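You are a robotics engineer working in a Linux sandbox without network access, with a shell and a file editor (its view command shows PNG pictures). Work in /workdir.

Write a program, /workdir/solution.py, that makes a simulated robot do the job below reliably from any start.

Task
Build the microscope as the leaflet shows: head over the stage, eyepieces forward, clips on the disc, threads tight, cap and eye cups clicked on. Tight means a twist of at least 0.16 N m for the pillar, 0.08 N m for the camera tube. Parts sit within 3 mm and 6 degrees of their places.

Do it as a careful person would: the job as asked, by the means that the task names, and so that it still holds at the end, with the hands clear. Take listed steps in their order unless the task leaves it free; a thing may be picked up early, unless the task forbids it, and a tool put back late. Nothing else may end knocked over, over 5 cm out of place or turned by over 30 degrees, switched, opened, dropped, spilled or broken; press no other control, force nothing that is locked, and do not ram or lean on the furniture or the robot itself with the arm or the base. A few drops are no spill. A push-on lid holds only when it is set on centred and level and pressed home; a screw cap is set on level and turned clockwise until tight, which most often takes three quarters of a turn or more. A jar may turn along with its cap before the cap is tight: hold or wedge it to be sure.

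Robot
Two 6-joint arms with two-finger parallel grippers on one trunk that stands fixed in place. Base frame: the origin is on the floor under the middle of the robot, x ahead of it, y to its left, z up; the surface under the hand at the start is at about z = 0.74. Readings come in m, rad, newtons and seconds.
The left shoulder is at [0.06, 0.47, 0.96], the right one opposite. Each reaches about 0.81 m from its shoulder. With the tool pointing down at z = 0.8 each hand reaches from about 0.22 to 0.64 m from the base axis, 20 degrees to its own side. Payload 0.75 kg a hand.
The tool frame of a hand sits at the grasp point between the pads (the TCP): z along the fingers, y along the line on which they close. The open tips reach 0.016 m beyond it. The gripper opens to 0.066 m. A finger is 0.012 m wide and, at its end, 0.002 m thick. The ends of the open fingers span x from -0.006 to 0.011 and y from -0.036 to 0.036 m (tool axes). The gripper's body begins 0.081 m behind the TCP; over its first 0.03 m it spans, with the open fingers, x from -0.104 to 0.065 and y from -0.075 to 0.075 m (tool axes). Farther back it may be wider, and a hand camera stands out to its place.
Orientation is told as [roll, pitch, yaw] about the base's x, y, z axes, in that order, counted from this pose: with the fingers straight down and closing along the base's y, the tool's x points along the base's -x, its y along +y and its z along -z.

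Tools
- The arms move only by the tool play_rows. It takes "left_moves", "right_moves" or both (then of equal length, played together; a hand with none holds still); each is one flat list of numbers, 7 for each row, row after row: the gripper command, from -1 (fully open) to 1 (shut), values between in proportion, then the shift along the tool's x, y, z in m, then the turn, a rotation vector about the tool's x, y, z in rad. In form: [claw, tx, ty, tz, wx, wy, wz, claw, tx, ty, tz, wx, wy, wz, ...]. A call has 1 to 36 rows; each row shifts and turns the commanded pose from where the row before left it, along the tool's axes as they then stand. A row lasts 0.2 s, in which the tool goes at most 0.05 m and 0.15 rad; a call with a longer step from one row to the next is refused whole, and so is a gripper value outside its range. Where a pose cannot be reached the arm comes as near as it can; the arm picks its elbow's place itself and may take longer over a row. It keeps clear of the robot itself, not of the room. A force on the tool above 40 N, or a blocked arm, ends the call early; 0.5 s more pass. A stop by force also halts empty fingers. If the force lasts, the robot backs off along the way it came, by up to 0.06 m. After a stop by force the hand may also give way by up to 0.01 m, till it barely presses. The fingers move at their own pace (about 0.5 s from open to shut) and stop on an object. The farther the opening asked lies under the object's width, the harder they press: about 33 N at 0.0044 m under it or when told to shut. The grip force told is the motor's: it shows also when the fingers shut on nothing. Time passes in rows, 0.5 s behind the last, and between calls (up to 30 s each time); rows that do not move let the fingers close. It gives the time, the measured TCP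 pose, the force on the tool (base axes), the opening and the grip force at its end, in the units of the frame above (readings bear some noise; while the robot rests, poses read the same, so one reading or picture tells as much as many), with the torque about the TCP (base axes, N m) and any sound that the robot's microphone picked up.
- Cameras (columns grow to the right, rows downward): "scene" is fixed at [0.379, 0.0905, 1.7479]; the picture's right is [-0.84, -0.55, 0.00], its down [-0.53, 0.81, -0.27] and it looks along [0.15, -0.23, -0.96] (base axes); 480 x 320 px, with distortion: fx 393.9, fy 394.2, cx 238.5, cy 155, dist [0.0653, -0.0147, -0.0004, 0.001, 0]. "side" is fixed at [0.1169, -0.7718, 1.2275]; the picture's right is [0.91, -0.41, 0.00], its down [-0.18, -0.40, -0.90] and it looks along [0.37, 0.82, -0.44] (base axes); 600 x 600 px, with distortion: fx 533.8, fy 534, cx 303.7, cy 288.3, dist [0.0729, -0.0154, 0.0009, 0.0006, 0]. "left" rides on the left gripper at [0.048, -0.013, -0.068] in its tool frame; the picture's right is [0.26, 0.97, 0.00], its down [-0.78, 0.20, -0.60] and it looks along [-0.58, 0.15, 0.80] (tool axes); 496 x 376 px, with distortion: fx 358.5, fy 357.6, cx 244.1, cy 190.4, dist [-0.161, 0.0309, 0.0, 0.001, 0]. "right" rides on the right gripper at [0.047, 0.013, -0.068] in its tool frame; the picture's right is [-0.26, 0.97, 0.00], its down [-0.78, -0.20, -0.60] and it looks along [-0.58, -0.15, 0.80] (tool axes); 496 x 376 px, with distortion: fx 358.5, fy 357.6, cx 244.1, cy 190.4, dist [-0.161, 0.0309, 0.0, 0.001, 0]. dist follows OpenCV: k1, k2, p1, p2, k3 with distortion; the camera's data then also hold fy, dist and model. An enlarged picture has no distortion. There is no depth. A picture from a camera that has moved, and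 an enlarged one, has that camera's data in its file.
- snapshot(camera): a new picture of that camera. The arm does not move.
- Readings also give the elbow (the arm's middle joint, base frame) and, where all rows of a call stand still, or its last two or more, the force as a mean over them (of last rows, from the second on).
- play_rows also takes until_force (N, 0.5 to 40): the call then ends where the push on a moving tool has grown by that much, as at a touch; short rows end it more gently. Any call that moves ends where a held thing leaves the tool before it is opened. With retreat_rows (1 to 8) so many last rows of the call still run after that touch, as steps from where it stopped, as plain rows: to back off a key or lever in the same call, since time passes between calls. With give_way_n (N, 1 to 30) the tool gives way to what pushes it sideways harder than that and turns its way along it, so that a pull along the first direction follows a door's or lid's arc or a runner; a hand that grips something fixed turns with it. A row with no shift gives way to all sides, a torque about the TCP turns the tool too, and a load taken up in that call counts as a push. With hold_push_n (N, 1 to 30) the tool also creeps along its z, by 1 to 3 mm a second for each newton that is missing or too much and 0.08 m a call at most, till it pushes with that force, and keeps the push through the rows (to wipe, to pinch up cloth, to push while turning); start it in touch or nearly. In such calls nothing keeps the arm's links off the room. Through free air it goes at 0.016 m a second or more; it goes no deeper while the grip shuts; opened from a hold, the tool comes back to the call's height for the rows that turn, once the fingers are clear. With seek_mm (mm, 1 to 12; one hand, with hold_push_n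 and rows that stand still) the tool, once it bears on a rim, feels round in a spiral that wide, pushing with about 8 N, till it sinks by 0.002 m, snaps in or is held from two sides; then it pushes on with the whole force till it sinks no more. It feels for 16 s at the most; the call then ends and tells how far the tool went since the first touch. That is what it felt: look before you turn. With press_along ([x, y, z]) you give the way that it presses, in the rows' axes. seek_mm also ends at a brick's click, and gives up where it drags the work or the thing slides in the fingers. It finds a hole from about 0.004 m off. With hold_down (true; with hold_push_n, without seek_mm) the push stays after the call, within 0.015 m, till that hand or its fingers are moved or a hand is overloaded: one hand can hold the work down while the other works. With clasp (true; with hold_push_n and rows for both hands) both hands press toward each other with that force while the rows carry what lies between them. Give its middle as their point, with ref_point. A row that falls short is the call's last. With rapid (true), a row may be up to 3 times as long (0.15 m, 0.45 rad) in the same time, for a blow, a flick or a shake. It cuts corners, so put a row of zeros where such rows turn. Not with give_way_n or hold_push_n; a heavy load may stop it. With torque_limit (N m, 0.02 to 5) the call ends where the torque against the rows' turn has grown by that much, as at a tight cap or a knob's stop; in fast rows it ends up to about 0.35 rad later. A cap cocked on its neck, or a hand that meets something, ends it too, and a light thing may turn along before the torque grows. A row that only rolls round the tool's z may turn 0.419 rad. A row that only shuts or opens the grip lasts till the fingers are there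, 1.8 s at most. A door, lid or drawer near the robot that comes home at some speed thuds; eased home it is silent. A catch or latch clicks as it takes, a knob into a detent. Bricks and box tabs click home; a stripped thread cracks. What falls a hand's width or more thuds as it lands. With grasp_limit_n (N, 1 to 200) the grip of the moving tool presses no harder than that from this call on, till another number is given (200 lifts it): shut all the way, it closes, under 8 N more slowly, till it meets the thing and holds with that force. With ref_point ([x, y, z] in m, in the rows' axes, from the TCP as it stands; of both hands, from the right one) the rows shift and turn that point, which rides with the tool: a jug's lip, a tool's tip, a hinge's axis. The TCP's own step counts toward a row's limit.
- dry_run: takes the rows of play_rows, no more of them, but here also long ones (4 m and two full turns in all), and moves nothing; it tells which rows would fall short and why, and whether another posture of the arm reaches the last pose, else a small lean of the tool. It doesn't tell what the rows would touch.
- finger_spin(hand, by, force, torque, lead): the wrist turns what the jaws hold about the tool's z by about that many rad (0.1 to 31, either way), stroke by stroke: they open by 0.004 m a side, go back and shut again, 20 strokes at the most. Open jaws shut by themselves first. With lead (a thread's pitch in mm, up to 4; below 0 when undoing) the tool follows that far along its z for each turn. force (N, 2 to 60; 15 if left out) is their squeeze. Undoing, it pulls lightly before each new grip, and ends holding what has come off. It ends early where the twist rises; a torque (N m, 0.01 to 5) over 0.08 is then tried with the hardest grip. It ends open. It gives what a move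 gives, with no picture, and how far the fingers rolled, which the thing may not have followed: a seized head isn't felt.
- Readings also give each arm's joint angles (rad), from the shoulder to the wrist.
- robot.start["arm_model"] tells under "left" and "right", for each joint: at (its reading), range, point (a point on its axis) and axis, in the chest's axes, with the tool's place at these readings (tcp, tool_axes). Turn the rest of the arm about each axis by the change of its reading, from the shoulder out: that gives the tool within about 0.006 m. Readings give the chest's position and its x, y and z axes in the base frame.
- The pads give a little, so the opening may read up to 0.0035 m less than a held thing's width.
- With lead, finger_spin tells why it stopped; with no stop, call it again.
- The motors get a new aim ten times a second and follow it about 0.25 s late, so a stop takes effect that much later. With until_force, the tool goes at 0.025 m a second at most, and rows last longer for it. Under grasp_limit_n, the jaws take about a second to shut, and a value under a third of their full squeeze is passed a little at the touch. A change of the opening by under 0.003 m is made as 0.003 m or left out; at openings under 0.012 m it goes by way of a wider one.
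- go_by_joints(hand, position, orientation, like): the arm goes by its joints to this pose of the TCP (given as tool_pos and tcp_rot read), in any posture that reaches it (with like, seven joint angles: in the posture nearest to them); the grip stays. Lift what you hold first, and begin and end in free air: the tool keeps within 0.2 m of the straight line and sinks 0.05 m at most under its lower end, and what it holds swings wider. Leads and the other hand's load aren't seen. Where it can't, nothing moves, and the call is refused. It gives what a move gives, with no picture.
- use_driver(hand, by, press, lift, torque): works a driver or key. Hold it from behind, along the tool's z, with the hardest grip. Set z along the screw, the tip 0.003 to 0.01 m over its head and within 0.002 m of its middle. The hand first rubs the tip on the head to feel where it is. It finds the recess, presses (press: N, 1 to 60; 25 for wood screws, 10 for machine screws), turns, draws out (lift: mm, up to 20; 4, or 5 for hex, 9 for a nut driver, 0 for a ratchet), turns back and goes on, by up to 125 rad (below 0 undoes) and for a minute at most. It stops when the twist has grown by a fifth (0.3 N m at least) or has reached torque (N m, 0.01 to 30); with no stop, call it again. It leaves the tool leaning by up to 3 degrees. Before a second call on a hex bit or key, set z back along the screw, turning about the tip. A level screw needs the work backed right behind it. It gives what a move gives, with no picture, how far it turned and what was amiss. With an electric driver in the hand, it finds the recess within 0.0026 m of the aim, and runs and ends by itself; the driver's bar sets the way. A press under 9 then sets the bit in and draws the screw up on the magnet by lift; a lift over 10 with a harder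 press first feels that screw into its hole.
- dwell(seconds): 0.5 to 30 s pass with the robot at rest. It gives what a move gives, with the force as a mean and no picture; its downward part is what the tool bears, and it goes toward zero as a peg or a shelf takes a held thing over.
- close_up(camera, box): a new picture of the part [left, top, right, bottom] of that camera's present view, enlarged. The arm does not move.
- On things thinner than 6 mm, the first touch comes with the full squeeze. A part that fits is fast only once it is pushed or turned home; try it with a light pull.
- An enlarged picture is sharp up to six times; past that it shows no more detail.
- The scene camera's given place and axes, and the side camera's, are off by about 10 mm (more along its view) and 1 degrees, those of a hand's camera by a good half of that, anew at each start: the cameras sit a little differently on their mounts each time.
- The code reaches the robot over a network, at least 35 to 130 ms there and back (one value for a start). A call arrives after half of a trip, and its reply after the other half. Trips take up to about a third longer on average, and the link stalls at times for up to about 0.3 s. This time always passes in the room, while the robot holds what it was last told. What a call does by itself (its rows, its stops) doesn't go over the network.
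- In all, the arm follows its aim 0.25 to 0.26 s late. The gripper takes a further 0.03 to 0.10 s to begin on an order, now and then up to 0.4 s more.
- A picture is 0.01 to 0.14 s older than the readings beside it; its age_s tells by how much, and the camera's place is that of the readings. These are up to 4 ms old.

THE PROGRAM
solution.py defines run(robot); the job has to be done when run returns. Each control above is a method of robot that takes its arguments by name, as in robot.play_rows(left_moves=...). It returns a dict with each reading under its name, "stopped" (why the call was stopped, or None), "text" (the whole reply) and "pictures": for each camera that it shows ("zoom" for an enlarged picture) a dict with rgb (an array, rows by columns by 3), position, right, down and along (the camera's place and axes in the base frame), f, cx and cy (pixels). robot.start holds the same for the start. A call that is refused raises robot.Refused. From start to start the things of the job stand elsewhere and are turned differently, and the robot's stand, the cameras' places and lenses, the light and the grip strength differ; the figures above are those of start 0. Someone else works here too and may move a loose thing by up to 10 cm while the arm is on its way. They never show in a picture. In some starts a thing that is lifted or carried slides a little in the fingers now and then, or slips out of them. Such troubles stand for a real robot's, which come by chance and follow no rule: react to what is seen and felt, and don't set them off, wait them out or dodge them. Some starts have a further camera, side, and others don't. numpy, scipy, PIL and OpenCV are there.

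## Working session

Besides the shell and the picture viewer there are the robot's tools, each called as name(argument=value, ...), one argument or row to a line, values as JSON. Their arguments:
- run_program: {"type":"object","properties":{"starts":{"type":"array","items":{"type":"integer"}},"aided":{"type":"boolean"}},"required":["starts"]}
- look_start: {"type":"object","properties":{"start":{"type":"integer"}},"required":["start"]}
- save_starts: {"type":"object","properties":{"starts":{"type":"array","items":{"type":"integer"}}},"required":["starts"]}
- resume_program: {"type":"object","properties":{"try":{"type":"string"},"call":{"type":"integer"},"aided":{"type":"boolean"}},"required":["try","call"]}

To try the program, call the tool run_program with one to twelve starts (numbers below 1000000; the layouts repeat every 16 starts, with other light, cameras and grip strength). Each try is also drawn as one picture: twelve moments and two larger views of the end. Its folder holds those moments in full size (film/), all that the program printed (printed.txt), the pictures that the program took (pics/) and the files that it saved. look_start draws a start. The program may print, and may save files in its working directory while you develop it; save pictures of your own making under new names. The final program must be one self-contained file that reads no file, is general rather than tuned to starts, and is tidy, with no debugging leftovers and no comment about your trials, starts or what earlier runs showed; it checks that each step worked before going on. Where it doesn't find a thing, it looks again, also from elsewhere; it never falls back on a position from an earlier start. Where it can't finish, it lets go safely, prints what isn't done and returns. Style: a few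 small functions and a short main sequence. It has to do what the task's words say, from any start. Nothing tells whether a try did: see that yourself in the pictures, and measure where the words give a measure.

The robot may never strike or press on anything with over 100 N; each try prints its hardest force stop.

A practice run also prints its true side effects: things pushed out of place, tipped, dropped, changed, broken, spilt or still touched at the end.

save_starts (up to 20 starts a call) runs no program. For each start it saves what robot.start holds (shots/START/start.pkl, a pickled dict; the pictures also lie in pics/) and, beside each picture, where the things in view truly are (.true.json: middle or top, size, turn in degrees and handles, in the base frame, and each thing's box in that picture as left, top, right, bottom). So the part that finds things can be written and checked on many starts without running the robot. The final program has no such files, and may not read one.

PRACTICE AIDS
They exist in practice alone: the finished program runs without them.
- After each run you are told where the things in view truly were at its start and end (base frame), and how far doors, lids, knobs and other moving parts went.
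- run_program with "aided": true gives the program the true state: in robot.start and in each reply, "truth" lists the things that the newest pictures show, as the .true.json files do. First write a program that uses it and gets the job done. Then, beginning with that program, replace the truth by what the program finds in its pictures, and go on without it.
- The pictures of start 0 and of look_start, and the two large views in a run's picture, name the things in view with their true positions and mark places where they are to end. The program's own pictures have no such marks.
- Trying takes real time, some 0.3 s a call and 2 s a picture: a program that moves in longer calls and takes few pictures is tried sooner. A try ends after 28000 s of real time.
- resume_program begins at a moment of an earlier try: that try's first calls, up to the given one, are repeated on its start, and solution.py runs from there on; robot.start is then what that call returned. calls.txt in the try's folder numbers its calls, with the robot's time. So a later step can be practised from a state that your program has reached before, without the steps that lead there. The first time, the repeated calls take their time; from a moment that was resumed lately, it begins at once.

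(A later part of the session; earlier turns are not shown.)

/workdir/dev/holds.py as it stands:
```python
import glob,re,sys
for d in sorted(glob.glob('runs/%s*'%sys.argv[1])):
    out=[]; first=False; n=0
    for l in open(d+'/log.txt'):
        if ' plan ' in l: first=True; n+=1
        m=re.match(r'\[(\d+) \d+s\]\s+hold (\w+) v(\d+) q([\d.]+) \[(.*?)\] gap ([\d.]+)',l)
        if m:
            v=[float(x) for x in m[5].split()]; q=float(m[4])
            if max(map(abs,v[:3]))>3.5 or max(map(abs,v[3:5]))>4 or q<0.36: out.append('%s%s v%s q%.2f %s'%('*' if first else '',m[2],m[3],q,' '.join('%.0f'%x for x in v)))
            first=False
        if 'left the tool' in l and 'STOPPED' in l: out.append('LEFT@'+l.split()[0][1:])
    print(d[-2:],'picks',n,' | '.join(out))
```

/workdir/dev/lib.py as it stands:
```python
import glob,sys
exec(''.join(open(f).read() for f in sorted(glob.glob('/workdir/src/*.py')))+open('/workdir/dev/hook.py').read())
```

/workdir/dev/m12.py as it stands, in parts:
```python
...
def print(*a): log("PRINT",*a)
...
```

```bash
cd /workdir; cat src/i_*.py src/j_*.py; cat dev/m12.py dev/hook.py dev/util.py dev/mk.sh
```

```text
# ---------------------------------------------------------------- the steps of the leaflet

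class Step:
    """A part's seat on its target (mm), how deep it goes in, the push that it may take and what holds it there."""

    def __init__(self, name, kind, target, seat, depth, force, swings=False, clicks=False, thread=0):
        self.name, self.kind, self.target, self.seat = name, kind, target, frame(seat[:3, 3] / 1000, seat[:3, :3])
        self.depth, self.force, self.swings, self.clicks, self.thread = depth / 1000, force, swings, clicks, thread / 1000
        self.spread = [0.003, 0.003, 0.002] + ([0.004, 0.004, 0.01] if target.kind in ("base", "pillar") else [0.02, 0.02, 0.03])
        self.thing, self.done = None, False

    def place(self):
        return self.target.T @ self.seat


def leaflet(room):
    base, pillar, arm, head, tube = map(room.one, ("base", "pillar", "arm", "head", "tube"))
    yield Step("stage disc", "disc", base, at(-28, 0, 22), 3, 3)
    for name, side in (("left", 1), ("right", -1)):
        yield Step(name + " stage clip", "clip", base, at(-28, 54 * side, 23, (0, 0, -90 * side)), 8, 5)
    yield Step("pillar", "pillar", base, at(71.8, 0, 27), 12, 5, thread=5)
    yield Step("stop collar", "collar", pillar, at(z=85), 86, 6)
    yield Step("focus arm", "arm", pillar, at(z=99), 72, 11, swings=True)
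    yield Step("pillar cap", "cap", pillar, at(z=171), 7, 5, clicks=True)
    yield Step("head", "head", arm, at(-100, 0, -28), 46, 10, swings=True)
    yield Step("camera tube", "tube", head, at(15.8, 0, 90.5), 9, 4, thread=4)
    yield Step("camera", "camera", tube, at(z=27), 18, 8)
    for name, side in (("left", 1), ("right", -1)):
        yield Step(name + " eyepiece", "eyepiece", head, ocular(side) @ at(z=-19), 19, 8)
    for name, eyepiece in zip(("left", "right"), [thing for thing in head.riders if thing.kind == "eyepiece"]):
        yield Step(name + " eye cup", "cup", eyepiece, at(z=35), 8, 5, clicks=True)


def find_target(room, arm, step, view):
    if locate(room, arm, step.target, view, step.spread, 0.008) < 0.3:
        raise Trouble(f"the {step.target.kind} is not where it was")


def fetch(room, step):
    """Takes a part for this step, by way of a spot on the table where need be; gives the arm and the seat as it is to be entered."""
    thing = step.thing
    poses = spins(step.place(), GRIPS[thing.kind].headings is None)
    if step.swings:
        poses = [step.place() @ yawed((0, 0, 0), a) for a in np.radians(range(-48, 49, 8))]
    goal = Station(room, thing, poses, step.depth + 0.028, [step.target], swing=step.place() if step.swings else None)
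    for _ in range(4):
        way, station = plan(room, thing, goal)
        room.park(room.other(way.arm))
        if station is goal and thing.kind == "head":
            find_target(room, way.arm, step, go_and_look(room, way.arm, step.target))
        pick(room, way.arm, thing, way.grasp)
        if station is goal:
            return way.arm, inv(step.target.T) @ goal.rate(way)[1]
        set_down(room, way.arm, station.rate(way)[1])
    raise Trouble(f"no hand can bring the {thing.kind} to its place")


def enter(room, arm, step, seat):
    """Brings the held part in line with its seat, by sight, and lowers it till it is held up."""
    target, top = step.target, step.depth
    goal = lambda rise: target.T @ seat @ frame(rise * UP) @ inv(arm.hold)
    if step.kind != "head":
        room.travel(arm, best_sight(room, arm, goal(top + 0.01), target, put(top * UP, target.T @ seat)), 0.02)
        view = arm.look()
        check_hold(room, arm, view, hold_spread(arm))
        find_target(room, arm, step, view)
    axis = (target.T @ seat)[:3, 2]
    height = lambda: (arm.pose() - goal(0))[:3, 3] @ axis
    come_down(room, arm, goal(top), -axis, 0.015)
    for tries in range(5):
        arm.feed(goal(top), arm.hold[:3, 3], 0.007)
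        if step.kind == "cup":
            arm.shut(40)
        view = arm.look()
        if check_hold(room, arm, view, hold_spread(arm)) < 0.3:
            raise Trouble(f"the {step.kind} is not in the hand")
        locate(room, arm, target, view, np.minimum(step.spread, [0.001] * 3 + [0.003] * 2 + [0.005]), 0.002)
        miss, heard = arm.feed(goal(top), arm.hold[:3, 3]), arm.sounds
        if np.linalg.norm(np.cross(miss, axis)) < 0.0012 + 0.0002 * tries:
            arm.drive(-axis, height() - step.thread + 0.001 - 0.002 * step.clicks, step.force, goal(0), 6)
            if arm.sounds > heard or height() - step.thread < 0.002 + 0.002 * step.clicks + 0.04 * step.depth:
                if step.clicks and arm.sounds == heard:
                    arm.drive(-axis, height() + 0.004, 25)
                step.done = arm.sounds > heard
                return
            arm.line(shifted(arm.pose(), (top - height()) * axis), pace=0.005)
        arm.run_up(goal(top), -axis, 0.015)
    raise Trouble(f"the {step.kind} does not go in")


def swing(arm, final):
    """Turns the held part about its seat."""
    T = arm.pose() @ arm.hold
    turn = twist(np.eye(4), inv(T) @ final) * [1, 1, 0, 1, 1, 1]
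    arm.line(*[moved(T, turn * share) @ inv(arm.hold) for share in np.linspace(0, 1, 8)[1:]])


def offset(room, arm, step):
    """Looks at the part on its target; gives its shift and turn from the seat."""
    thing, view = step.thing, arm.look()
    locate(room, arm, step.target, view, np.minimum(step.spread, 0.002 + 0.01 * (np.arange(6) > 2)), 0.004)
    turn = 1e-4 if GRIPS[thing.kind].headings is None else 0.1
    left = np.clip((inv(step.place()) @ thing.T)[2, 3], 0, step.depth)
    thing.T = step.place() @ frame(left * UP)
    guesses = [step.place() @ frame(rise * UP) for rise in np.linspace(0, step.depth, 4)]
    if locate(room, arm, thing, view, [0.0015, 0.0015, 0.003, 0.03, 0.03, turn], 0.004, guesses) < 0.3:
        raise Trouble(f"the {step.kind} is not on its seat")
    return twist(np.eye(4), inv(step.place()) @ thing.T)


def press(room, step):
    """Pushes a part home with the shut fingertips."""
    thing, options = step.thing, []
    top, gap = thing.mesh.v[:, 2].max() * UP, 0.026 if thing.kind == "cup" else 0.002
    tilts = np.radians((0, 5) if thing.kind == "cup" else range(0, 60, 10))
    for arm, tilt, heading, roll in itertools.product(room.arms, tilts, ANY_WAY, (0, np.pi)):
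        touch = tool(top, heading, tilt, roll) @ frame([-0.005 * np.cos(roll) * (tilt > 0.1), 0, -0.016])
        postures = [arm.joints(thing.T @ frame(rise * UP) @ touch) for rise in (-0.008, 0.03)]
        if max(map(strain, postures)) < 5:
            options.append((max(map(strain, postures)) + (tilt + 0.63 * np.cos(roll)) ** 2 + tilt ** 2, arm, touch, postures))
    for _, arm, touch, postures in sorted(options, key=lambda option: option[0]):
        if min(room.clearance(arm, q, gap, [thing, step.target]) for q in postures) > 0.006:
            break
    else:
        raise Trouble(f"no hand can press the {thing.kind}")
    room.park(room.other(arm))
    arm.open(gap)
    room.travel(arm, postures[1], 0.02)
    locate(room, arm, thing, arm.look(), [0.003] * 3 + [0.01, 0.01, 1e-4], 0.008)
    axis = thing.T[:3, 2]
    arm.run_up(thing.T @ touch, -axis, 0.012)
    arm.feed(thing.T @ touch, 0.016 * UP, 0.001)
    arm.drive(-axis, 0.025, 30)
    arm.line(shifted(arm.pose(), 0.03 * axis), pace=0.008)
    arm.open()
    arm.line(arm.pose() @ frame(-0.02 * UP))
    return arm


def stroke(room, thing, arms):
    """The hand, the grasp and the clockwise run of headings with which an upright part is best turned."""
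    grip, options = TWISTS[thing.kind], []
    for arm, point, tilt, roll in itertools.product(arms, grip.points, grip.tilts, (0, np.pi)):
        grasp, run = tool(point, 0, tilt, roll) @ frame(-0.008 * UP), []
        for a in np.arctan2(*(thing.T[:3, 3] - arm.shoulder)[1::-1]) + np.radians(range(120, -121, -8)):
            postures = [arm.joints(yawed(thing.T[:3, 3], a) @ grasp @ frame(-back * UP)) for back in (0, 0.06)]
            if max(map(strain, postures)) > 4 or min(room.clearance(arm, q, grip.opening, spared=[thing, thing.parent], alone=len(arms) > 1)
                                                     for q in postures) < 0.004:
                run = []
                continue
            run = (run[-8:] if run and abs(postures[0] - run[-1][1]).max() < 0.45 else []) + [(a, postures[0])]
            options.append((len(run) + 2 * tilt - max(strain(q) for _, q in run), arm, grasp, [a for a, _ in run]))
    if not options or len(max(options, key=lambda option: option[0])[3]) < 4:
        raise Trouble(f"no hand can turn the {thing.kind}")
    return max(options, key=lambda option: option[0])[1:]


def reach_round(room, arm, thing, grasp, heading):
    mark = thing if thing.kind == "head" else thing.parent
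    spread = [0.004, 0.004, 0.002] + ([0.02, 0.02, 0.06] if mark.kind == "head" else [0.004, 0.004, 0.02])
    reach_for(room, arm, thing, inv(thing.T) @ yawed(thing.T[:3, 3], heading) @ grasp, TWISTS[thing.kind], mark, spread)


def screw(room, step, arms):
    """Turns a part down its thread, stroke by stroke, till the twist has risen and the fingers slip on it."""
    thing, grip = step.thing, TWISTS[step.kind]
    arm, grasp, run = stroke(room, thing, arms)
    hand, middle = lambda a: yawed(thing.T[:3, 3], a) @ grasp, len(run) // 2
    log('screw',arm.name,np.degrees(run[::len(run)-1]),np.degrees(np.arccos(-grasp[2,2])),grasp[2,0]>0)
    if len(arms) > 1:
        room.park(room.other(arm))
    reach_round(room, arm, thing, grasp, run[middle])
    twists, tight = [], 0
    while tight < 2 and len(twists) * (run[0] - run[-1]) < 10 * np.pi:
        arm.line(*map(hand, run[middle::-1]), pace=0.03)
        close_on(arm, thing, grip)
        arm.line(*map(hand, run[1:]), pace=0.03)
        twists.append((arm.torque + np.cross((arm.pose() - thing.T)[:3, 3], arm.force))[2])
        tight = tight + 1 if len(twists) > 4 and twists[-1] > np.median(twists) + 0.09 else 0
        log('stroke',len(twists),'%.2f'%twists[-1],tw(twist(arm.pose(),hand(run[-1])))[:3],arm.force,mm(arm.gap))
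        arm.open(grip.opening)
        arm.line(*map(hand, run[:middle - 1:-1]), pace=0.03)
        locate(room, arm, step.target, arm.look(), np.minimum(step.spread, 0.003) * [1, 1, 0.3, 1, 1, 15], 0.006)
    let_go(arm)
    thing.T = step.place()
    if tight < 2:
        raise Trouble(f"the {step.kind} did not get tight")
    return arm


def screw_on_head(room, step):
    """Screws with the nearer hand while the other one keeps the head from turning along."""
    head = step.target
    turner, holder = sorted(room.arms, key=lambda arm: np.linalg.norm(head.T[:3, 3] - arm.shoulder))
    room.park(turner)
    _, grasp, run = stroke(room, head, [holder])
    log('holder',holder.name,np.degrees(run[::len(run)-1]),np.degrees(np.arccos(-grasp[2,2])),grasp[2,0]>0)
    reach_round(room, holder, head, grasp, np.median(run))
    close_on(holder, head, TWISTS["head"])
    room.park(screw(room, step, [turner]))
    let_go(holder)
    return holder


def over_stage(room):
    """The head's proper pose."""
    return room.one("base").T @ frame((-0.0282, 0, 0.098))


def straighten(room, slack):
    """Turns the head and the focus arm till the head stands over the stage with its eyepieces forward."""
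    base, bracket, head = map(room.one, ("base", "arm", "head"))
    arm, grasp, run = stroke(room, head, room.arms)
    for tries in range(6):
        view = go_and_look(room, arm, head, base)
        for thing, spread in ((base, [0.004, 0.004, 0.002, 0.004, 0.004, 0.02]), (head, [0.003, 0.006, 0.002, 0.02, 0.02, 0.1])):
            if locate(room, arm, thing, view, spread) < 0.4:
                raise Trouble(f"the {thing.kind} is not where it was")
        miss = twist(np.eye(4), inv(over_stage(room)) @ head.T)
        bracket.T = frame(bracket.T[:3, 3], base.T[:3, :3] @ rot(-miss[1] / 0.1 * UP))
        log('ASKEW',tw(miss),arm.name,np.degrees(run[::len(run)-1]),np.degrees(np.arccos(-grasp[2,2])),grasp[2,0]>0); show(room,'base','arm','head')
        if abs(miss[1]) < slack * (0.0008 + 0.0002 * tries) and abs(miss[5]) < slack * (0.018 + 0.004 * tries):
            return
        turn = np.clip(-miss[5], run[-1] - run[0], run[0] - run[-1])
        reach_round(room, arm, head, grasp, np.median(run) - turn / 2)
        close_on(arm, head, TWISTS["head"])
        hold = inv(arm.pose()) @ shifted(head.T, arm.pose()[:3, 1] * ((arm.pose() - head.T)[:3, 3] @ arm.pose()[:3, 1]))
        goal = frame(head.T[:3, 3] - miss[1] * base.T[:3, 1], rot(turn * UP) @ head.T[:3, :3]) @ inv(hold)
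        aim = goal
        for _ in range(6):
            arm.line(aim, pace=0.004); log(' left',tw(twist(arm.pose(),goal)),arm.force)
            lag = (goal - arm.pose())[:3, 3] @ base.T[:3, 1]
            if abs(lag) < 0.0004:
                break
            aim = shifted(aim, 0.8 * lag * base.T[:3, 1])
        head.move_to(arm.pose() @ hold)
        let_go(arm)
    raise Trouble("the head does not stay over the stage")


# ---------------------------------------------------------------- the whole job

def put_aside(room, arm):
    """Leaves what the hand holds standing on the table."""
    thing, way = arm.held, Way(arm, 0, inv(arm.hold))
    stations = [Station(room, thing, spins(T, GRIPS[thing.kind].headings is None), 0.03, [thing])
                for T in itertools.islice(spots(room, thing), 40)]
    _, T = min((station.rate(way) for station in stations), key=lambda rated: rated[0], default=(0, None))
    if T is None:
        raise Trouble(f"there is no room to put the {thing.kind} down")
    set_down(room, arm, T)


def hands_clear(room):
    """Empties both hands and takes them out of the way."""
    for arm in sorted(room.arms, key=lambda arm: arm.held is not None):
        if arm.held is None and arm.gap < OPEN - 0.002 and room.clearance(arm, arm.q) < 0.015:
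            let_go(arm)
    for arm in sorted(room.arms, key=lambda arm: -arm.reading[2, 3]):
        if arm.held is not None:
            put_aside(room, arm)
        room.park(arm)


def fit_part(room, step):
    """Fetches the part, leaves it on its seat and checks that it sits there."""
    arm, seat = fetch(room, step)
    enter(room, arm, step, seat)
    if step.swings:
        swing(arm, over_stage(room) if step.kind == "head" else step.place())
    let_go(arm)
    miss = offset(room, arm, step)
    step.thing.join(step.target)


def secure(room, step):
    """Tightens the part's thread, or presses it till it clicks."""
    if step.kind == "pillar":
        screw(room, step, room.arms)
    elif step.kind == "tube":
        screw_on_head(room, step)
    elif step.clicks and not step.done:
        offset(room, press(room, step), step)
    if step.name in ("head", "camera tube", "right eyepiece", "right eye cup"):
        straighten(room, 1 + (step.kind != "cup"))
    step.done = True


def carry_out(room, step):
    """Does one step of the leaflet, beginning anew whenever something goes amiss."""
    for _ in range(5):
        try:
            hands_clear(room)
            if step.thing is None or step.thing.parent is None:
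                review(room)
                step.thing = step.thing or next(thing for thing in room.all(step.kind) if thing.parent is None)
                fit_part(room, step)
            return secure(room, step)
        except Trouble as trouble:
            print(f"{step.name}: {trouble}")
    raise Trouble(f"the {step.name} could not be fitted")
def review(room):
    v=overview(room); tr=truth(room); cv2.imwrite('o%04d.png'%DEV.calls,v.rgb[:,:,::-1])
    pickle.dump(dict(T=v.T,f=v.f,c=v.centre,truth=tr,things=[(t.kind,t.T,t.parent is not None) for t in room.things]),open('o%04d.pkl'%DEV.calls,'wb'))
    for thing in room.things:
        if thing.parent is None and thing.kind not in('foot','cradle'):
            c=[(true_pose(t)[1],t) for t in tr if NAME[t['name']]==thing.kind]
            c=[x for x in c if not any(o is not thing and o.kind==thing.kind and np.linalg.norm((o.T-x[0])[:3,3])<.02 for o in room.things)]
            if not c: log('NOT SEEN',thing.kind); continue
            T,t=min(c,key=lambda x:np.linalg.norm((x[0]-thing.T)[:3,3]))
            if np.linalg.norm((T-thing.T)[:3,3])>.008:
                log('MOVED',thing.kind,mm(thing.T[:3,3]),'->',mm(T[:3,3]),'dyaw',tw(twist(thing.T,T))[5],'tilt',t['tilt']); thing.move_to(T)
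                if t['tilt']>20: raise RuntimeError('toppled '+thing.kind)
def print(*a): log("PRINT",*a)
import builtins
def log(*a):
    if DEV.log is None: DEV.log=open('log.txt','w')
    builtins.print('[%d %.0fs]'%(DEV.calls,DEV.clock),*a,file=DEV.log,flush=True)
_offset=offset
def offset(room,arm,step):
    m=_offset(room,arm,step); log('OFFSET',step.kind,tw(m)); show(room,step.kind,step.target.kind); return m
def main(robot):
    room=begin(robot)
    for step in leaflet(room):
        if sum(t.kind==step.kind for t in step.target.riders)<1+step.name.startswith('right') and not(step.kind=='cup' and step.target.riders):
            log('==== STEP',step.name); carry_out(room,step); checkpoint(room,step.name.replace(' ','_'))
    hands_clear(room); log('FINISHED'); show(room,*NAME.values())


# ---- dev hooks
import re,pickle,time,base64,zlib
np.set_printoptions(precision=2,suppress=True,linewidth=200)
NAME={'microscope base':'base','stage disc':'disc','stage clip':'clip','stop collar':'collar','focus arm':'arm','microscope head':'head','eyepiece':'eyepiece','microscope camera':'camera','pillar':'pillar','pillar cap':'cap','eye cup':'cup','camera tube':'tube','eyepiece rest':'rest'}
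def true_pose(t):
    k=NAME[t['name']]; yaw=np.radians(t['yaw']+(0 if k=='clip' else 90)); R=rot([0,0,yaw])
    off={'clip':-0.0155,'arm':0.056,'head':0.0114}.get(k,0)
    p=np.array(t['centre'])+R@[off,0,0]; p[2]=t['foot_top_z'][0]
    return k,frame(p,R)
def true_things(truth):
    B=[true_pose(t) for t in truth if t['name'] in NAME]
    for k,T in list(B):
        if k in('camera','pillar'): U=T.copy(); U[2,3]=0.74; B.append(({'camera':'cradle','pillar':'foot'}[k],U))
    return [Thing(k,T) for k,T in B]
class DEV: calls=0; n=0; fits=[]; log=None; clock=0; truth=None
def log(*a):
    if DEV.log is None: DEV.log=open('log.txt','w')
    print('[%d %.0fs]'%(DEV.calls,DEV.clock),*a,file=DEV.log,flush=True)
def mm(d): return np.round(np.array(d)*1000,1)
def tw(d): return np.round(np.array(d)*[1e3,1e3,1e3,57.3,57.3,57.3],1)
class Spy:
    Refused=None
    def __init__(s,r): s.r=r; s.start=r.start; s.Refused=r.Refused
    def __getattr__(s,k):
        f=getattr(s.r,k)
        def g(**kw):
            r=f(**kw); DEV.calls+=1; DEV.clock=r.get('clock',DEV.clock)
            if r.get('truth'): DEV.truth=r['truth']
            if r['stopped']: log('STOPPED',k,r['stopped'])
            for l in r['text'].split('\n'):
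                if not re.match(r'(clock|(left|right)_[a-z_ ]+|chest [a-z]+):|.*joints allow|stops so far|stopped in',l) and k in('play_rows','dwell','finger_spin'): log('TEXT',l[:200])
            return r
        return g
def draw(view,scene,others=(),k=1,gam=0.6):
    im=cv2.resize((255*(view.rgb[:,:,::-1]/255.)**gam).astype(np.uint8),None,fx=k,fy=k,interpolation=cv2.INTER_CUBIC)
    for i,(m,T) in enumerate(scene):
        P=outline(view,m,T,[*scene,*others],500)[0]
        for u,v in (view.pixels(put(P,T))+0.5)*k-0.5:
            u,v=int(round(u)),int(round(v)); im[v:v+k,u:u+k]=[(0,0,255),(0,255,0),(255,0,255),(255,255,0)][i%4]
    return im
def kind_of(m): return next((k for k,v in SHAPES.items() if v is m),'fingers')
_fit=fit
def fit(view,mesh,T,prior,spread,others=(),reaches=(8,6,4,3,2,2,1.5,1.5)):
    U,q=_fit(view,mesh,T,prior,spread,others,reaches)
    if not hasattr(view,'id') or view.owner!=id(view): view.id=DEV.n; DEV.n+=1; view.owner=id(view); view.fits={}; view.call=DEV.calls; DEV.fits.append(view)
    k=kind_of(mesh); view.fits[k]=(mesh,U,q,others,prior,spread)
    return U,q
_search=search
def search(view,mesh,starts,spread,others,span):
    old=getattr(view,'best',{}).get(kind_of(mesh)); T,q=_search(view,mesh,starts,spread,others,span)
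    new=(mesh,T,q,others,starts[0],spread); view.best=getattr(view,'best',{})
    view.fits[kind_of(mesh)]=view.best[kind_of(mesh)]=new if old is None or q>old[2]+.08 else old
    return T,q
def dump():
    out=[]
    for v in DEV.fits:
        im=draw(v,[f[:2] for f in v.fits.values()],list(v.fits.values())[0][3])
        cv2.putText(im,'%d c%d '%(v.id,v.call)+' '.join('%s %.2f'%(k,f[2]) for k,f in v.fits.items()),(3,12),0,0.45,(0,255,255),1)
        cv2.imwrite('v%03d.jpg'%v.id,im,[1,92])
        out.append(dict(id=v.id,call=v.call,rgb=cv2.imencode('.png',v.rgb)[1],T=v.T,f=v.f,c=v.centre,fits={k:(f[1],f[2],[(kind_of(m),T,m.v if kind_of(m)=='fingers' else None) for m,T in f[3]],f[4],f[5]) for k,f in v.fits.items()}))
    pickle.dump(out,open('views.pkl','wb'))
def checkpoint(room,name):
    idx=lambda t:None if t is None else room.things.index(t)
    st=dict(calls=DEV.calls,edges=(room.right_edge,room.left_edge),things=[(t.kind,t.T,idx(t.parent),{k:v for k,v in t.__dict__.items() if k not in('kind','T','mesh','parent','riders')}) for t in room.things],
        arms=[({k:v for k,v in a.__dict__.items() if k not in('robot','held','reply','last_view')},idx(a.held)) for a in room.arms])
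    pickle.dump(st,open('cp_%s.pkl'%name,'wb')); log('CHECKPOINT',name,'call',DEV.calls)
def restore(robot,blob):
    st=pickle.loads(zlib.decompress(base64.b64decode(blob))); room=Room.__new__(Room); room.robot=robot; DEV.calls=st['calls']; room.right_edge,room.left_edge=st['edges']
    room.things=[Thing(k,T) for k,T,p,d in st['things']]
    for t,(k,T,p,d) in zip(room.things,st['things']):
        t.__dict__.update(d)
        if p is not None: t.join(room.things[p])
    room.arms=[]
    for d,h in st['arms']:
        a=Arm.__new__(Arm); a.__dict__.update(d); a.robot=robot; a.reply=dict(clock=0,stopped=None); a.last_view=View(dict(right=[1,0,0],down=[0,1,0],along=[0,0,1],position=[0,0,0],f=310,cx=247.5,cy=187,rgb=np.zeros((375,496,3),np.uint8))); a.held=None if h is None else room.things[h]; room.arms.append(a)
    return room
def truth(room):
    "fresh truth from the scene and side cameras"
    out={}
    for c in('scene','side'):
        if c in CAMS:
            for t in room.robot.snapshot(camera=c).get('truth',[]):
                if t['name'] in NAME: out.setdefault(next((k for k in out if k[0]==NAME[t['name']] and np.linalg.norm(np.subtract(k[1],t['centre']))<.004),(NAME[t['name']],tuple(t['centre']))),t)
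    return list(out.values())
CAMS=('scene','side')
def run(robot):
    robot=Spy(robot)
    try: main(robot)
    except Exception as e:
        import traceback; log('CRASH',traceback.format_exc()); print('CRASH',repr(e))
    finally: dump()
_plan=plan
def way_text(way,*Ts):
    g=way.grasp; qs=[way.arm.joints(T@g) for T in Ts]
    return '%s%d%s h%d '%(way.arm.name[0].upper(),round(np.degrees(np.arccos(-g[2,2]))),'^' if g[2,0]>.01 else '',np.degrees(np.arctan2(g[1,2],g[0,2])) if g[2,2]>-.999 else 999)+' '.join(str(np.degrees(q).round().astype(int)) for q in qs)
def plan(room,thing,goal):
    t=time.process_time(); way,st=_plan(room,thing,goal)
    log('plan',thing.kind,'direct' if st is goal else 'SPOT',way_text(way,thing.T,st.rate(way)[1]),'cost %.1f cpu %.1f'%(st.rate(way)[0],time.process_time()-t))
    return way,st
_locate=locate
def locate(room,arm,thing,view,*a):
    T=thing.T.copy(); q=_locate(room,arm,thing,view,*a); log(' locate',thing.kind,'v%d q%.2f'%(view.id,q),tw(twist(T,thing.T)),'at',mm(thing.T[:3,3])); return q
_ch=check_hold
def check_hold(room,arm,view,spread):
    T=arm.pose()@arm.hold; q=_ch(room,arm,view,spread); log(' hold',arm.held.kind,'v%d q%.2f'%(view.id,q),tw(twist(T,arm.pose()@arm.hold)),'gap',mm(arm.gap)); return q
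_feed=Arm.feed
def feed(s,goal,*a,**k):
    c=DEV.calls; r=_feed(s,goal,*a,**k); log(' feed',DEV.calls-c,'miss',mm(r),tw(twist(s.pose(),goal))[3:],'F',s.force); return r
Arm.feed=feed
_drive=Arm.drive
def drive(s,direction,depth,force,*a,**k):
    c=DEV.calls; T=s.pose(); h=s.sounds; r=_drive(s,direction,depth,force,*a,**k); log(' drive',DEV.calls-c,'of',mm(depth),force,'N got',mm(r),tw(twist(T,s.pose())),'F',s.force,'CLICK'*(s.sounds>h)); return r
Arm.drive=drive
def show(room,*kinds):
    for t in truth(room):
        if NAME[t['name']] in kinds:
            k,T=true_pose(t); log('  TRUE',k,mm(T[:3,3]),'yaw',(t['yaw']+90),'tilt',t['tilt'],'z',t['foot_top_z'])
def peek(room,p,tag,half=60):
    if 'side' not in CAMS: return
    s=room.side; d=np.array(p)-s['position']; z=d@s['along']; u=s['cx']+s['f']*(d@s['right'])/z; v=s['cy']+s['f']*(d@s['down'])/z
    im=room.robot.close_up(camera='side',box=[int(a) for a in(u-half,v-half,u+half,v+half)])['pictures']['zoom']['rgb']
    cv2.imwrite('p%04d_%s.jpg'%(DEV.calls,tag),im[:,:,::-1])
def begin(robot,both=True):
    global CAMS
    if BLOB: room=restore(robot,BLOB); room.side=robot.snapshot(camera='side')['pictures']['side']; return room
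    CAMS=[c for c in CAMS if c in robot.start['pictures']]
    room=Room(robot); room.side=robot.start['pictures'].get('side')
    for a in room.arms: a.jump(room.home(a))
    room.things=true_things(truth(room)); log([t.kind for t in room.things])
    if not room.all('rest'):
        e=sorted(room.all('eyepiece')+room.all('clip'),key=lambda t:t.T[1,3]); d=(e[-1].T-e[0].T)[:3,3]; T=yawed((*e[0].T[:2,3],.74),np.arctan2(-d[0],d[1]))@frame((0,.079,0)); room.things.append(Thing('rest',T))
    room.left_edge=max(.18,room.one('head').T[1,3]+.055); room.right_edge=min(t.T[1,3] for t in room.things)
    for a in room.arms[::-1]:
        calibrate(room,a); log('errors',np.degrees(a.errors[:9]),mm(a.errors[9:12]),tw(a.errors[12:]))
        if a.name=='left': room.park(a)
    checkpoint(room,'cal'); return room
def M(x=0,y=0,z=0,yaw=0): return yawed(np.array([x,y,z])/1000,np.radians(yaw))
_ru=Arm.run_up
def run_up(s,goal,direction,distance,*a):
    r=_ru(s,goal,direction,distance,*a); log(' run_up off',mm(s.pose()[:3,3]-(goal[:3,3]-distance*s.course[0])),'F',s.force); return r
Arm.run_up=run_up
_route=route
def route(*a):
    t=time.process_time(); r=_route(*a); t=time.process_time()-t
    if t>4: log(' route',r and len(r),'cpu %.1f'%t)
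    return r
TRACE=[]
_play=Arm.play
def play(s,rows,**o):
    r=_play(s,rows,**o); TRACE.append((DEV.calls,DEV.clock,s.name,len(rows),inverse(s.shoulder,s.aim,s.q),s.q,s.pose(),s.force,s.torque,s.gap,s.held and s.held.kind)); return r
Arm.play=play
_dump=dump
def dump(): _dump(); pickle.dump(TRACE,open('trace.pkl','wb'))
#!/bin/bash
# mk.sh main.py [checkpoint.pkl]
cd /workdir; cat src/*.py dev/hook.py dev/util.py > solution.py
if [ -n "$2" ]; then python - "$2" >> solution.py <<'P'
import sys,base64,zlib,pickle
b=open(sys.argv[1],'rb').read(); print('BLOB=%r'%base64.b64encode(zlib.compress(b))); print('call',pickle.loads(b)['calls'],file=sys.stderr)
P
else echo 'BLOB=None' >> solution.py; fi
cat dev/$1 >> solution.py; python -m py_compile solution.py
```

```bash
cd /workdir; ls runs | tail -15; ls runs/049_start16* | head -60 | tr '\n' ' '; echo; grep -h MOVED runs/049_start*/log.txt; cat dev/ed.py dev/off.py dev/cover.py dev/lg.sh dev/ev.sh
```

```text
047_start13
048_start13
049_start16
049_start17
049_start18
049_start19
049_start20
049_start21
049_start22
049_start23
049_start24
049_start25
049_start26
049_start31
050_start0
calls.txt cp_cal.pkl cp_left_stage_clip.pkl cp_stage_disc.pkl film film.png log.txt o0051.pkl o0051.png o0115.pkl o0115.png o0177.pkl o0177.png o0326.pkl o0326.png o0370.pkl o0370.png o0441.pkl o0441.png pics printed.txt solution.py trace.pkl v000.jpg v001.jpg v002.jpg v003.jpg v004.jpg v005.jpg v006.jpg v007.jpg v008.jpg v009.jpg v010.jpg v011.jpg v012.jpg v013.jpg v014.jpg v015.jpg v016.jpg v017.jpg v018.jpg v019.jpg v020.jpg v021.jpg v022.jpg v023.jpg v024.jpg v025.jpg v026.jpg v027.jpg v028.jpg v029.jpg v030.jpg v031.jpg v032.jpg v033.jpg v034.jpg v035.jpg v036.jpg 
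[326 412s] MOVED clip [ 412.  -183.5  740. ] -> [ 416.5 -179.8  732. ] dyaw -0.3 tilt 13
[370 459s] MOVED clip [ 465.2 -172.5  740. ] -> [ 457.3 -174.8  732. ] dyaw -8.1 tilt 13
[441 531s] MOVED clip [ 506.6 -106.2  763.9] -> [ 454.5 -186.3  738. ] dyaw 97.0 tilt 90
[243 302s] MOVED clip [ 318.9 -245.9  740. ] -> [ 326.2 -251.   732. ] dyaw 0.4 tilt 13
[409 517s] MOVED pillar [279.  174.8 740. ] -> [285. 189. 742.] dyaw -5.1 tilt 90
[1176 1691s] MOVED eyepiece [ 332.8 -149.2  774. ] -> [ 337. -141.  743.] dyaw -85.4 tilt 34
[901 1167s] MOVED tube [493.4 -49.1 932.7] -> [ 479. -270.  735.] dyaw 53.9 tilt 90
[314 461s] MOVED pillar [ 411.7 -183.9  740. ] -> [ 414. -192.  740.] dyaw -179.8 tilt 0
[1488 2035s] MOVED cup [ 295.3 -220.5  748.6] -> [ 296. -219.  740.] dyaw 150.6 tilt 0
[53 136s] MOVED head [575.4 115.  740. ] -> [509.4 126.6 740. ] dyaw -2.0 tilt 0
[878 1239s] MOVED head [259.5  37.7 802.1] -> [278.4  35.8 740. ] dyaw -0.0 tilt 0
[181 258s] MOVED head [585.4 113.  740. ] -> [517.8 134.7 740. ] dyaw 19.0 tilt 0
def sub(p,a,b):
    s=open(p).read(); assert s.count(a)==1,(p,a,s.count(a)); open(p,'w').write(s.replace(a,b))
def between(p,a,b,new):
    s=open(p).read(); i=s.index(a); j=s.index(b,i) if b else len(s); open(p,'w').write(s[:i]+new+s[j:])
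exec(open('/workdir/dev/cover.py').read().split("if __name__")[0])
def log(*a): pass
def load_cp(p): return restore(None,base64.b64encode(zlib.compress(open(p,'rb').read())))
def load_trace(r): return pickle.load(open(glob.glob('/workdir/runs/%s*'%r)[0]+'/trace.pkl','rb'))
deg=lambda q:np.degrees(q).round().astype(int).tolist()
def who(room,arm,q,gap=None):
    pts,rad=hand_points(arm,q,arm.gap if gap is None else gap)
    out={t.kind:round(1000*(t.mesh.tree.query(put(pts,inv(t.T)))[0]-rad).min()) for t in room.things}
    out['furn']=round(1000*room.space(pts,rad,[]))
    return {k:v for k,v in sorted(out.items(),key=lambda kv:kv[1])[:4]}
exec(open('dev/lib.py').read())
import json
class Fake:
    def __init__(s,n): s.start=pickle.load(open('shots/%d/start.pkl'%n,'rb'))
def M(x=0,y=0,z=0,yaw=0): return yawed(np.array([x,y,z])/1000,np.radians(yaw))
def setup(n):
    room=Room(Fake(n)); tr={}
    for f in glob.glob('shots/%d/pics/*.true.json'%n):
        j=json.load(open(f)); j=j if isinstance(j,list) else j.get('things',j.get('truth'))
        for t in j:
            if t['name'] in NAME: tr[(t['name'],tuple(t['centre']))]=t
    room.things=true_things(tr.values())
    for a in room.arms: a.q=room.home(a); a.reading=a.pose()
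    return room
def steps(room):
    o=room.one; base=o('base'); L=[('disc',base,M(-28,0,22),.003),('clip',base,M(-28,54,23,-90),.008),('clip',base,M(-28,-54,23,90),.008),('pillar',base,M(71.8,0,27),.012),
      ('collar','pillar',M(0,0,85),.086),('arm','pillar',M(0,0,99),.072),('cap','pillar',M(0,0,171),.007),('head','arm',M(-100,0,-28),.046),('tube','head',M(15.8,0,90.5),.009),('camera','tube',M(0,0,24),.02)]
    for s in (1,-1):
        U=ocular(s).copy(); U[:3,3]/=1000; L.append(('eyepiece','head',U@M(0,0,-19),.019))
    L+=[('cup','eyepiece',M(0,0,35),.008)]*2
    return L
if __name__=='__main__':
  for n in map(int,sys.argv[1:]):
    room=setup(n); out=[]; t0=time.time()
    for kind,target,seat,depth in steps(room):
        c=[t for t in room.all(kind) if t.parent is None]
        if not c: out.append(kind+':missing'); continue
        thing=c[0]
        if isinstance(target,str):
            target=[t for t in room.all(target) if not(kind=='cup' and t.riders)]
            if not target: continue
            target=target[0]
        goal=Station(room,thing,spins(target.T@seat,GRIPS[kind].headings is None),depth+.028,[target])
        if kind in('arm','head'): goal=Station(room,thing,[target.T@seat@M(yaw=a) for a in range(-48,49,8)],depth+.028,[target],swing=target.T@seat)
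        txt=kind[:3]+':'
        try:
          for k in range(3):
            way,st=_plan(room,thing,goal); e=st.rate(way)[1]; qs=way.arm.joints(thing.T@way.grasp),way.arm.joints(e@way.grasp)
            txt+=way_text(way).split()[0]+('f' if abs(qs[0][3])>1.8 else '')+('F' if abs(qs[1][3])>1.8 else '')
            if st is goal: txt+='(%.1f)'%st.rate(way)[0]; break
            txt+='>'; thing.T=e
        except Trouble: txt+='NONE'
        out.append(txt)
        thing.move_to(target.T@seat); thing.join(target)
    print(n,' '.join(out),'%.0fs'%(time.time()-t0),flush=True)
#!/bin/bash
# lg.sh run [from-pattern] : condensed log
f=$(ls -d /workdir/runs/$1* | head -1)/log.txt
sed -n "/${2:-.}/,\$p" $f | grep -v "run_up off\|^ *File\|^    \|CHECKPOINT" | sed 's/  */ /g; s/\[ /[/g' | cut -c1-${3:-150}
#!/bin/bash
# ev.sh run : key events of each start
for d in /workdir/runs/$1*; do echo "## $(basename $d)"; awk '/==== STEP/{s=$0; sub(/.*STEP /,"",s)} /PRINT|MOVED|STOPPED|TEXT|CRASH|^[A-Za-z]*Error|FINISHED|FINAL/{l=$0; gsub(/  +/," ",l); gsub(/; the commanded.*/,"",l); gsub(/play_rows stopped in /,"",l); if(l!~/heard: snap|^ *(raise|except)|Traceback/) print "  " substr(l,1,'${2:-120}') " <" s ">"}' $d/log.txt | uniq -f2; done
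```

```bash
cd /workdir; python - <<'P'
import glob,cv2,numpy as np
fs=[sorted(glob.glob(d+'/o*.png'))[0] for d in sorted(glob.glob('runs/049_start*'))]
print(fs)
im=np.hstack([cv2.imread(fs[0]),cv2.imread(fs[6])]); cv2.imwrite('/tmp/a.png',im); print(im.shape)
P
```

```text
['runs/049_start16/o0051.png', 'runs/049_start17/o0051.png', 'runs/049_start18/o0049.png', 'runs/049_start19/o0050.png', 'runs/049_start20/o0052.png', 'runs/049_start21/o0051.png', 'runs/049_start22/o0053.png', 'runs/049_start23/o0051.png', 'runs/049_start24/o0050.png', 'runs/049_start25/o0050.png', 'runs/049_start26/o0052.png', 'runs/049_start31/o0052.png']
(630, 1600, 3)
```

View /tmp/a.png

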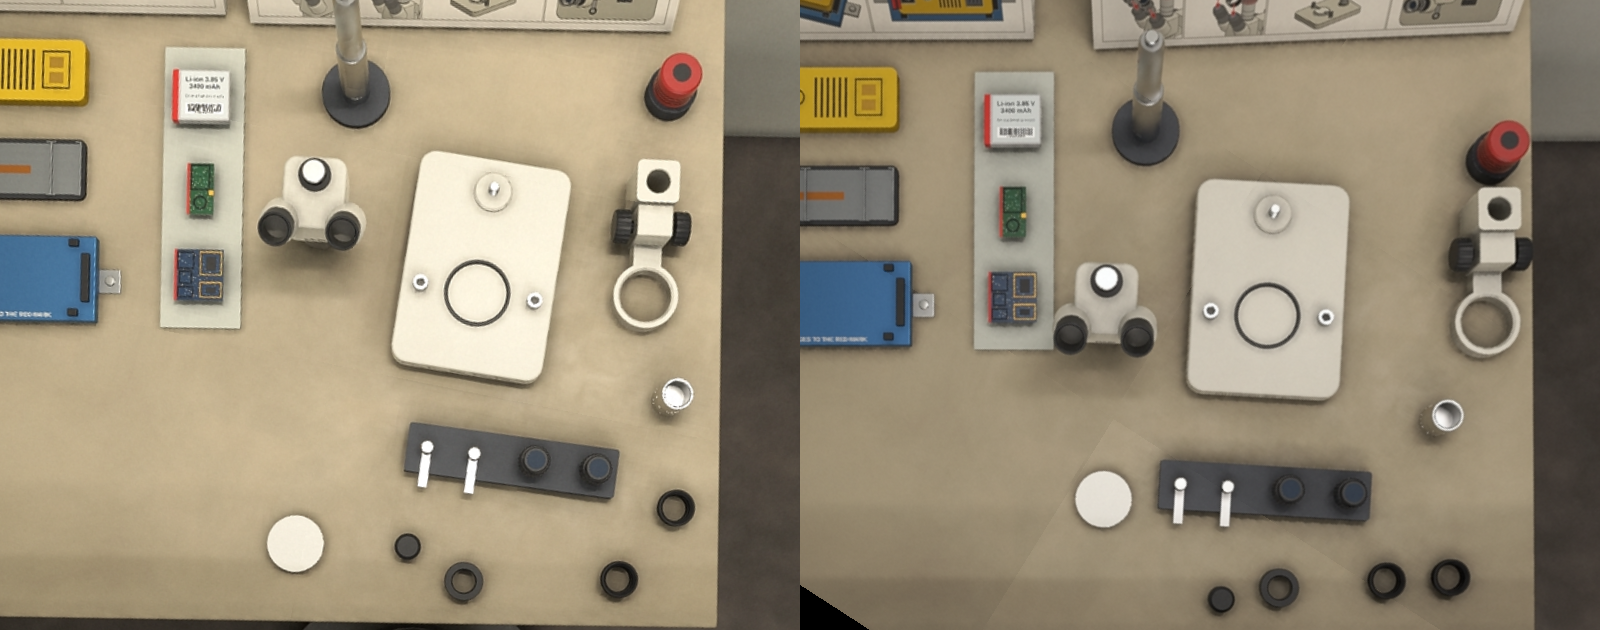

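```bash
cd /workdir; bash dev/ev.sh 049 130 | head -90; python dev/holds.py 049 | head -40
```

```text
## 049_start16
  [299 375s] PRINT right stage clip: the clip does not go in <right stage clip>
  [326 412s] MOVED clip [ 412. -183.5 740. ] -> [ 416.5 -179.8 732. ] dyaw -0.3 tilt 13 <right stage clip>
  [343 436s] PRINT right stage clip: the clip is not in the hand <right stage clip>
  [370 459s] MOVED clip [ 465.2 -172.5 740. ] -> [ 457.3 -174.8 732. ] dyaw -8.1 tilt 13 <right stage clip>
  [432 525s] PRINT right stage clip: the clip is not on its seat <right stage clip>
  [441 531s] MOVED clip [ 506.6 -106.2 763.9] -> [ 454.5 -186.3 738. ] dyaw 97.0 tilt 90 <right stage clip>
  RuntimeError: toppled clip <    log('==== STEP',step.name); carry_out(room,step); checkpoint(room,step.name.replace(' ','_'))>
  [441 531s] PRINT CRASH RuntimeError('toppled clip') <    log('==== STEP',step.name); carry_out(room,step); checkpoint(room,step.name.replace(' ','_'))>
## 049_start17
  [218 275s] PRINT left stage clip: the clip does not go in <left stage clip>
  [243 302s] MOVED clip [ 318.9 -245.9 740. ] -> [ 326.2 -251. 732. ] dyaw 0.4 tilt 13 <left stage clip>
  [383 471s] PRINT pillar: the pillar is not in the hand <pillar>
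  [409 517s] MOVED pillar [279. 174.8 740. ] -> [285. 189. 742.] dyaw -5.1 tilt 90 <pillar>
  RuntimeError: toppled pillar <    log('==== STEP',step.name); carry_out(room,step); checkpoint(room,step.name.replace(' ','_'))>
  [409 517s] PRINT CRASH RuntimeError('toppled pillar') <    log('==== STEP',step.name); carry_out(room,step); checkpoint(room,step.name.replace(' ','_'))>
## 049_start18
  [262 383s] PRINT pillar: no free way for the left arm <pillar>
  [304 469s] PRINT pillar: the pillar is not in the hand <pillar>
  [667 1022s] PRINT focus arm: no hand can bring the arm to its place <focus arm>
  [691 1022s] PRINT CRASH Trouble('the focus arm could not be fitted') <    log('==== STEP',step.name); carry_out(room,step); checkpoint(room,step.name.replace(' ','_'))>
## 049_start19
  [1165 1682s] STOPPED row 8 (right hand): the held thing left the tool <right eyepiece>
  [1165 1682s] PRINT right eyepiece: the eyepiece slipped out of the fingers <right eyepiece>
  [1176 1691s] MOVED eyepiece [ 332.8 -149.2 774. ] -> [ 337. -141. 743.] dyaw -85.4 tilt 34 <right eyepiece>
  RuntimeError: toppled eyepiece <    log('==== STEP',step.name); carry_out(room,step); checkpoint(room,step.name.replace(' ','_'))>
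  [1176 1691s] PRINT CRASH RuntimeError('toppled eyepiece') <    log('==== STEP',step.name); carry_out(room,step); checkpoint(room,step.name.replace(' ','_'))>
## 049_start20
  [890 1158s] TEXT heard: thud, thud <camera tube>
  [892 1160s] PRINT camera tube: the tube is not on its seat <camera tube>
  [901 1167s] MOVED tube [493.4 -49.1 932.7] -> [ 479. -270. 735.] dyaw 53.9 tilt 90 <camera tube>
  RuntimeError: toppled tube <    log('==== STEP',step.name); carry_out(room,step); checkpoint(room,step.name.replace(' ','_'))>
  [901 1167s] PRINT CRASH RuntimeError('toppled tube') <    log('==== STEP',step.name); carry_out(room,step); checkpoint(room,step.name.replace(' ','_'))>
## 049_start21
  [289 435s] PRINT pillar: the pillar is not in the hand <pillar>
  [314 461s] MOVED pillar [ 411.7 -183.9 740. ] -> [ 414. -192. 740.] dyaw -179.8 tilt 0 <pillar>
  [1448 1985s] STOPPED row 1 (right hand): the held thing left the tool <right eye cup>
  [1448 1985s] PRINT right eye cup: the cup slipped out of the fingers <right eye cup>
  [1477 2026s] STOPPED row 1 (right hand): the held thing left the tool <right eye cup>
  [1477 2026s] PRINT right eye cup: the cup slipped out of the fingers <right eye cup>
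  [1488 2035s] MOVED cup [ 295.3 -220.5 748.6] -> [ 296. -219. 740.] dyaw 150.6 tilt 0 <right eye cup>
  [1505 2057s] STOPPED row 2 (right hand): the held thing left the tool <right eye cup>
  [1613 2163s] PRINT right eye cup: the cup does not go in <right eye cup>
  [1658 2220s] PRINT right eye cup: the eyepiece is not where it was <right eye cup>
  [1707 2278s] PRINT CRASH Trouble('the right eye cup could not be fitted') <    log('==== STEP',step.name); carry_out(room,step); checkpoint(room,step.name.replace(' ','_'))>
## 049_start22
  [53 136s] MOVED head [575.4 115. 740. ] -> [509.4 126.6 740. ] dyaw -2.0 tilt 0 <stage disc>
  [516 776s] PRINT stop collar: a place is out of the right arm's reach <stop collar>
  [867 1229s] STOPPED row 6 (right hand): the held thing left the tool <head>
  [867 1229s] PRINT head: the head slipped out of the fingers <head>
  [878 1239s] MOVED head [259.5 37.7 802.1] -> [278.4 35.8 740. ] dyaw -0.0 tilt 0 <head>
  [892 1270s] PRINT head: the fingers did not get round the head <head>
  [950 1351s] PRINT head: the head is not in the hand <head>
  [951 1355s] STOPPED row 4 (right hand): the held thing left the tool <head>
  [951 1355s] PRINT head: the head slipped out of the fingers <head>
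  [951 1355s] PRINT CRASH Trouble('the head could not be fitted') <    log('==== STEP',step.name); carry_out(room,step); checkpoint(room,step.name.replace(' ','_'))>
## 049_start23
  [245 344s] PRINT pillar: no free way for the right arm <pillar>
  [245 344s] PRINT CRASH Trouble('the pillar could not be fitted') <    log('==== STEP',step.name); carry_out(room,step); checkpoint(room,step.name.replace(' ','_'))>
## 049_start24
  [348 484s] PRINT pillar: the base is not where it was <pillar>
  [364 540s] PRINT CRASH Trouble('the pillar could not be fitted') <    log('==== STEP',step.name); carry_out(room,step); checkpoint(room,step.name.replace(' ','_'))>
## 049_start25
  [246 385s] PRINT pillar: no free way for the left arm <pillar>
  [246 385s] PRINT CRASH Trouble('the pillar could not be fitted') <    log('==== STEP',step.name); carry_out(room,step); checkpoint(room,step.name.replace(' ','_'))>
## 049_start26
  [181 258s] MOVED head [585.4 113. 740. ] -> [517.8 134.7 740. ] dyaw 19.0 tilt 0 <right stage clip>
  [300 422s] PRINT pillar: the base is not where it was <pillar>
  [318 497s] PRINT CRASH Trouble('the pillar could not be fitted') <    log('==== STEP',step.name); carry_out(room,step); checkpoint(room,step.name.replace(' ','_'))>
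## 049_start31
  [232 367s] PRINT pillar: no free way for the left arm <pillar>
  [232 367s] PRINT CRASH Trouble('the pillar could not be fitted') <    log('==== STEP',step.name); carry_out(room,step); checkpoint(room,step.name.replace(' ','_'))>
16 picks 5 clip v36 q0.75 -1 -2 -2 -6 1 0 | *clip v45 q0.28 0 0 0 0 0 0 | clip v46 q0.27 0 0 0 0 0 0 | *clip v49 q0.31 1 -0 1 -0 -0 -3 | clip v50 q0.33 0 0 0 -0 -0 -0 | clip v51 q0.34 -0 0 0 -0 -0 -0 | clip v52 q0.34 -0 -0 0 0 -0 -0 | clip v53 q0.35 -0 -0 0 -0 -0 -0
17 picks 5 clip v40 q0.63 0 2 1 4 -1 -0 | pillar v51 q0.23 0 0 0 0 0 0 | pillar v52 q0.18 0 0 0 0 0 0 | pillar v53 q0.30 0 0 0 0 0 0
18 picks 8 *pillar v45 q0.24 0 0 0 0 0 0 | pillar v46 q0.30 0 0 0 0 0 0
19 picks 13 eyepiece v136 q0.54 0 -1 -4 -1 2 -1 | LEFT@1165
20 picks 10 
21 picks 22 *pillar v46 q0.22 0 0 0 0 0 0 | pillar v47 q0.23 0 0 0 0 0 0 | LEFT@1448 | LEFT@1477 | LEFT@1505 | cup v192 q0.56 -2 2 -0 5 8 3 | cup v194 q0.54 -2 2 -0 7 8 4
22 picks 15 clip v31 q0.63 0 1 0 5 -1 -0 | clip v33 q0.63 -0 -1 1 -6 2 -2 | cap v100 q0.72 0 1 -4 -2 2 -0 | LEFT@867 | *head v121 q0.12 0 0 0 0 0 0 | LEFT@951
23 picks 4 
24 picks 4 
25 picks 4 
26 picks 4 pillar v43 q0.69 12 -1 0 -0 -5 -0
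31 picks 4 
```

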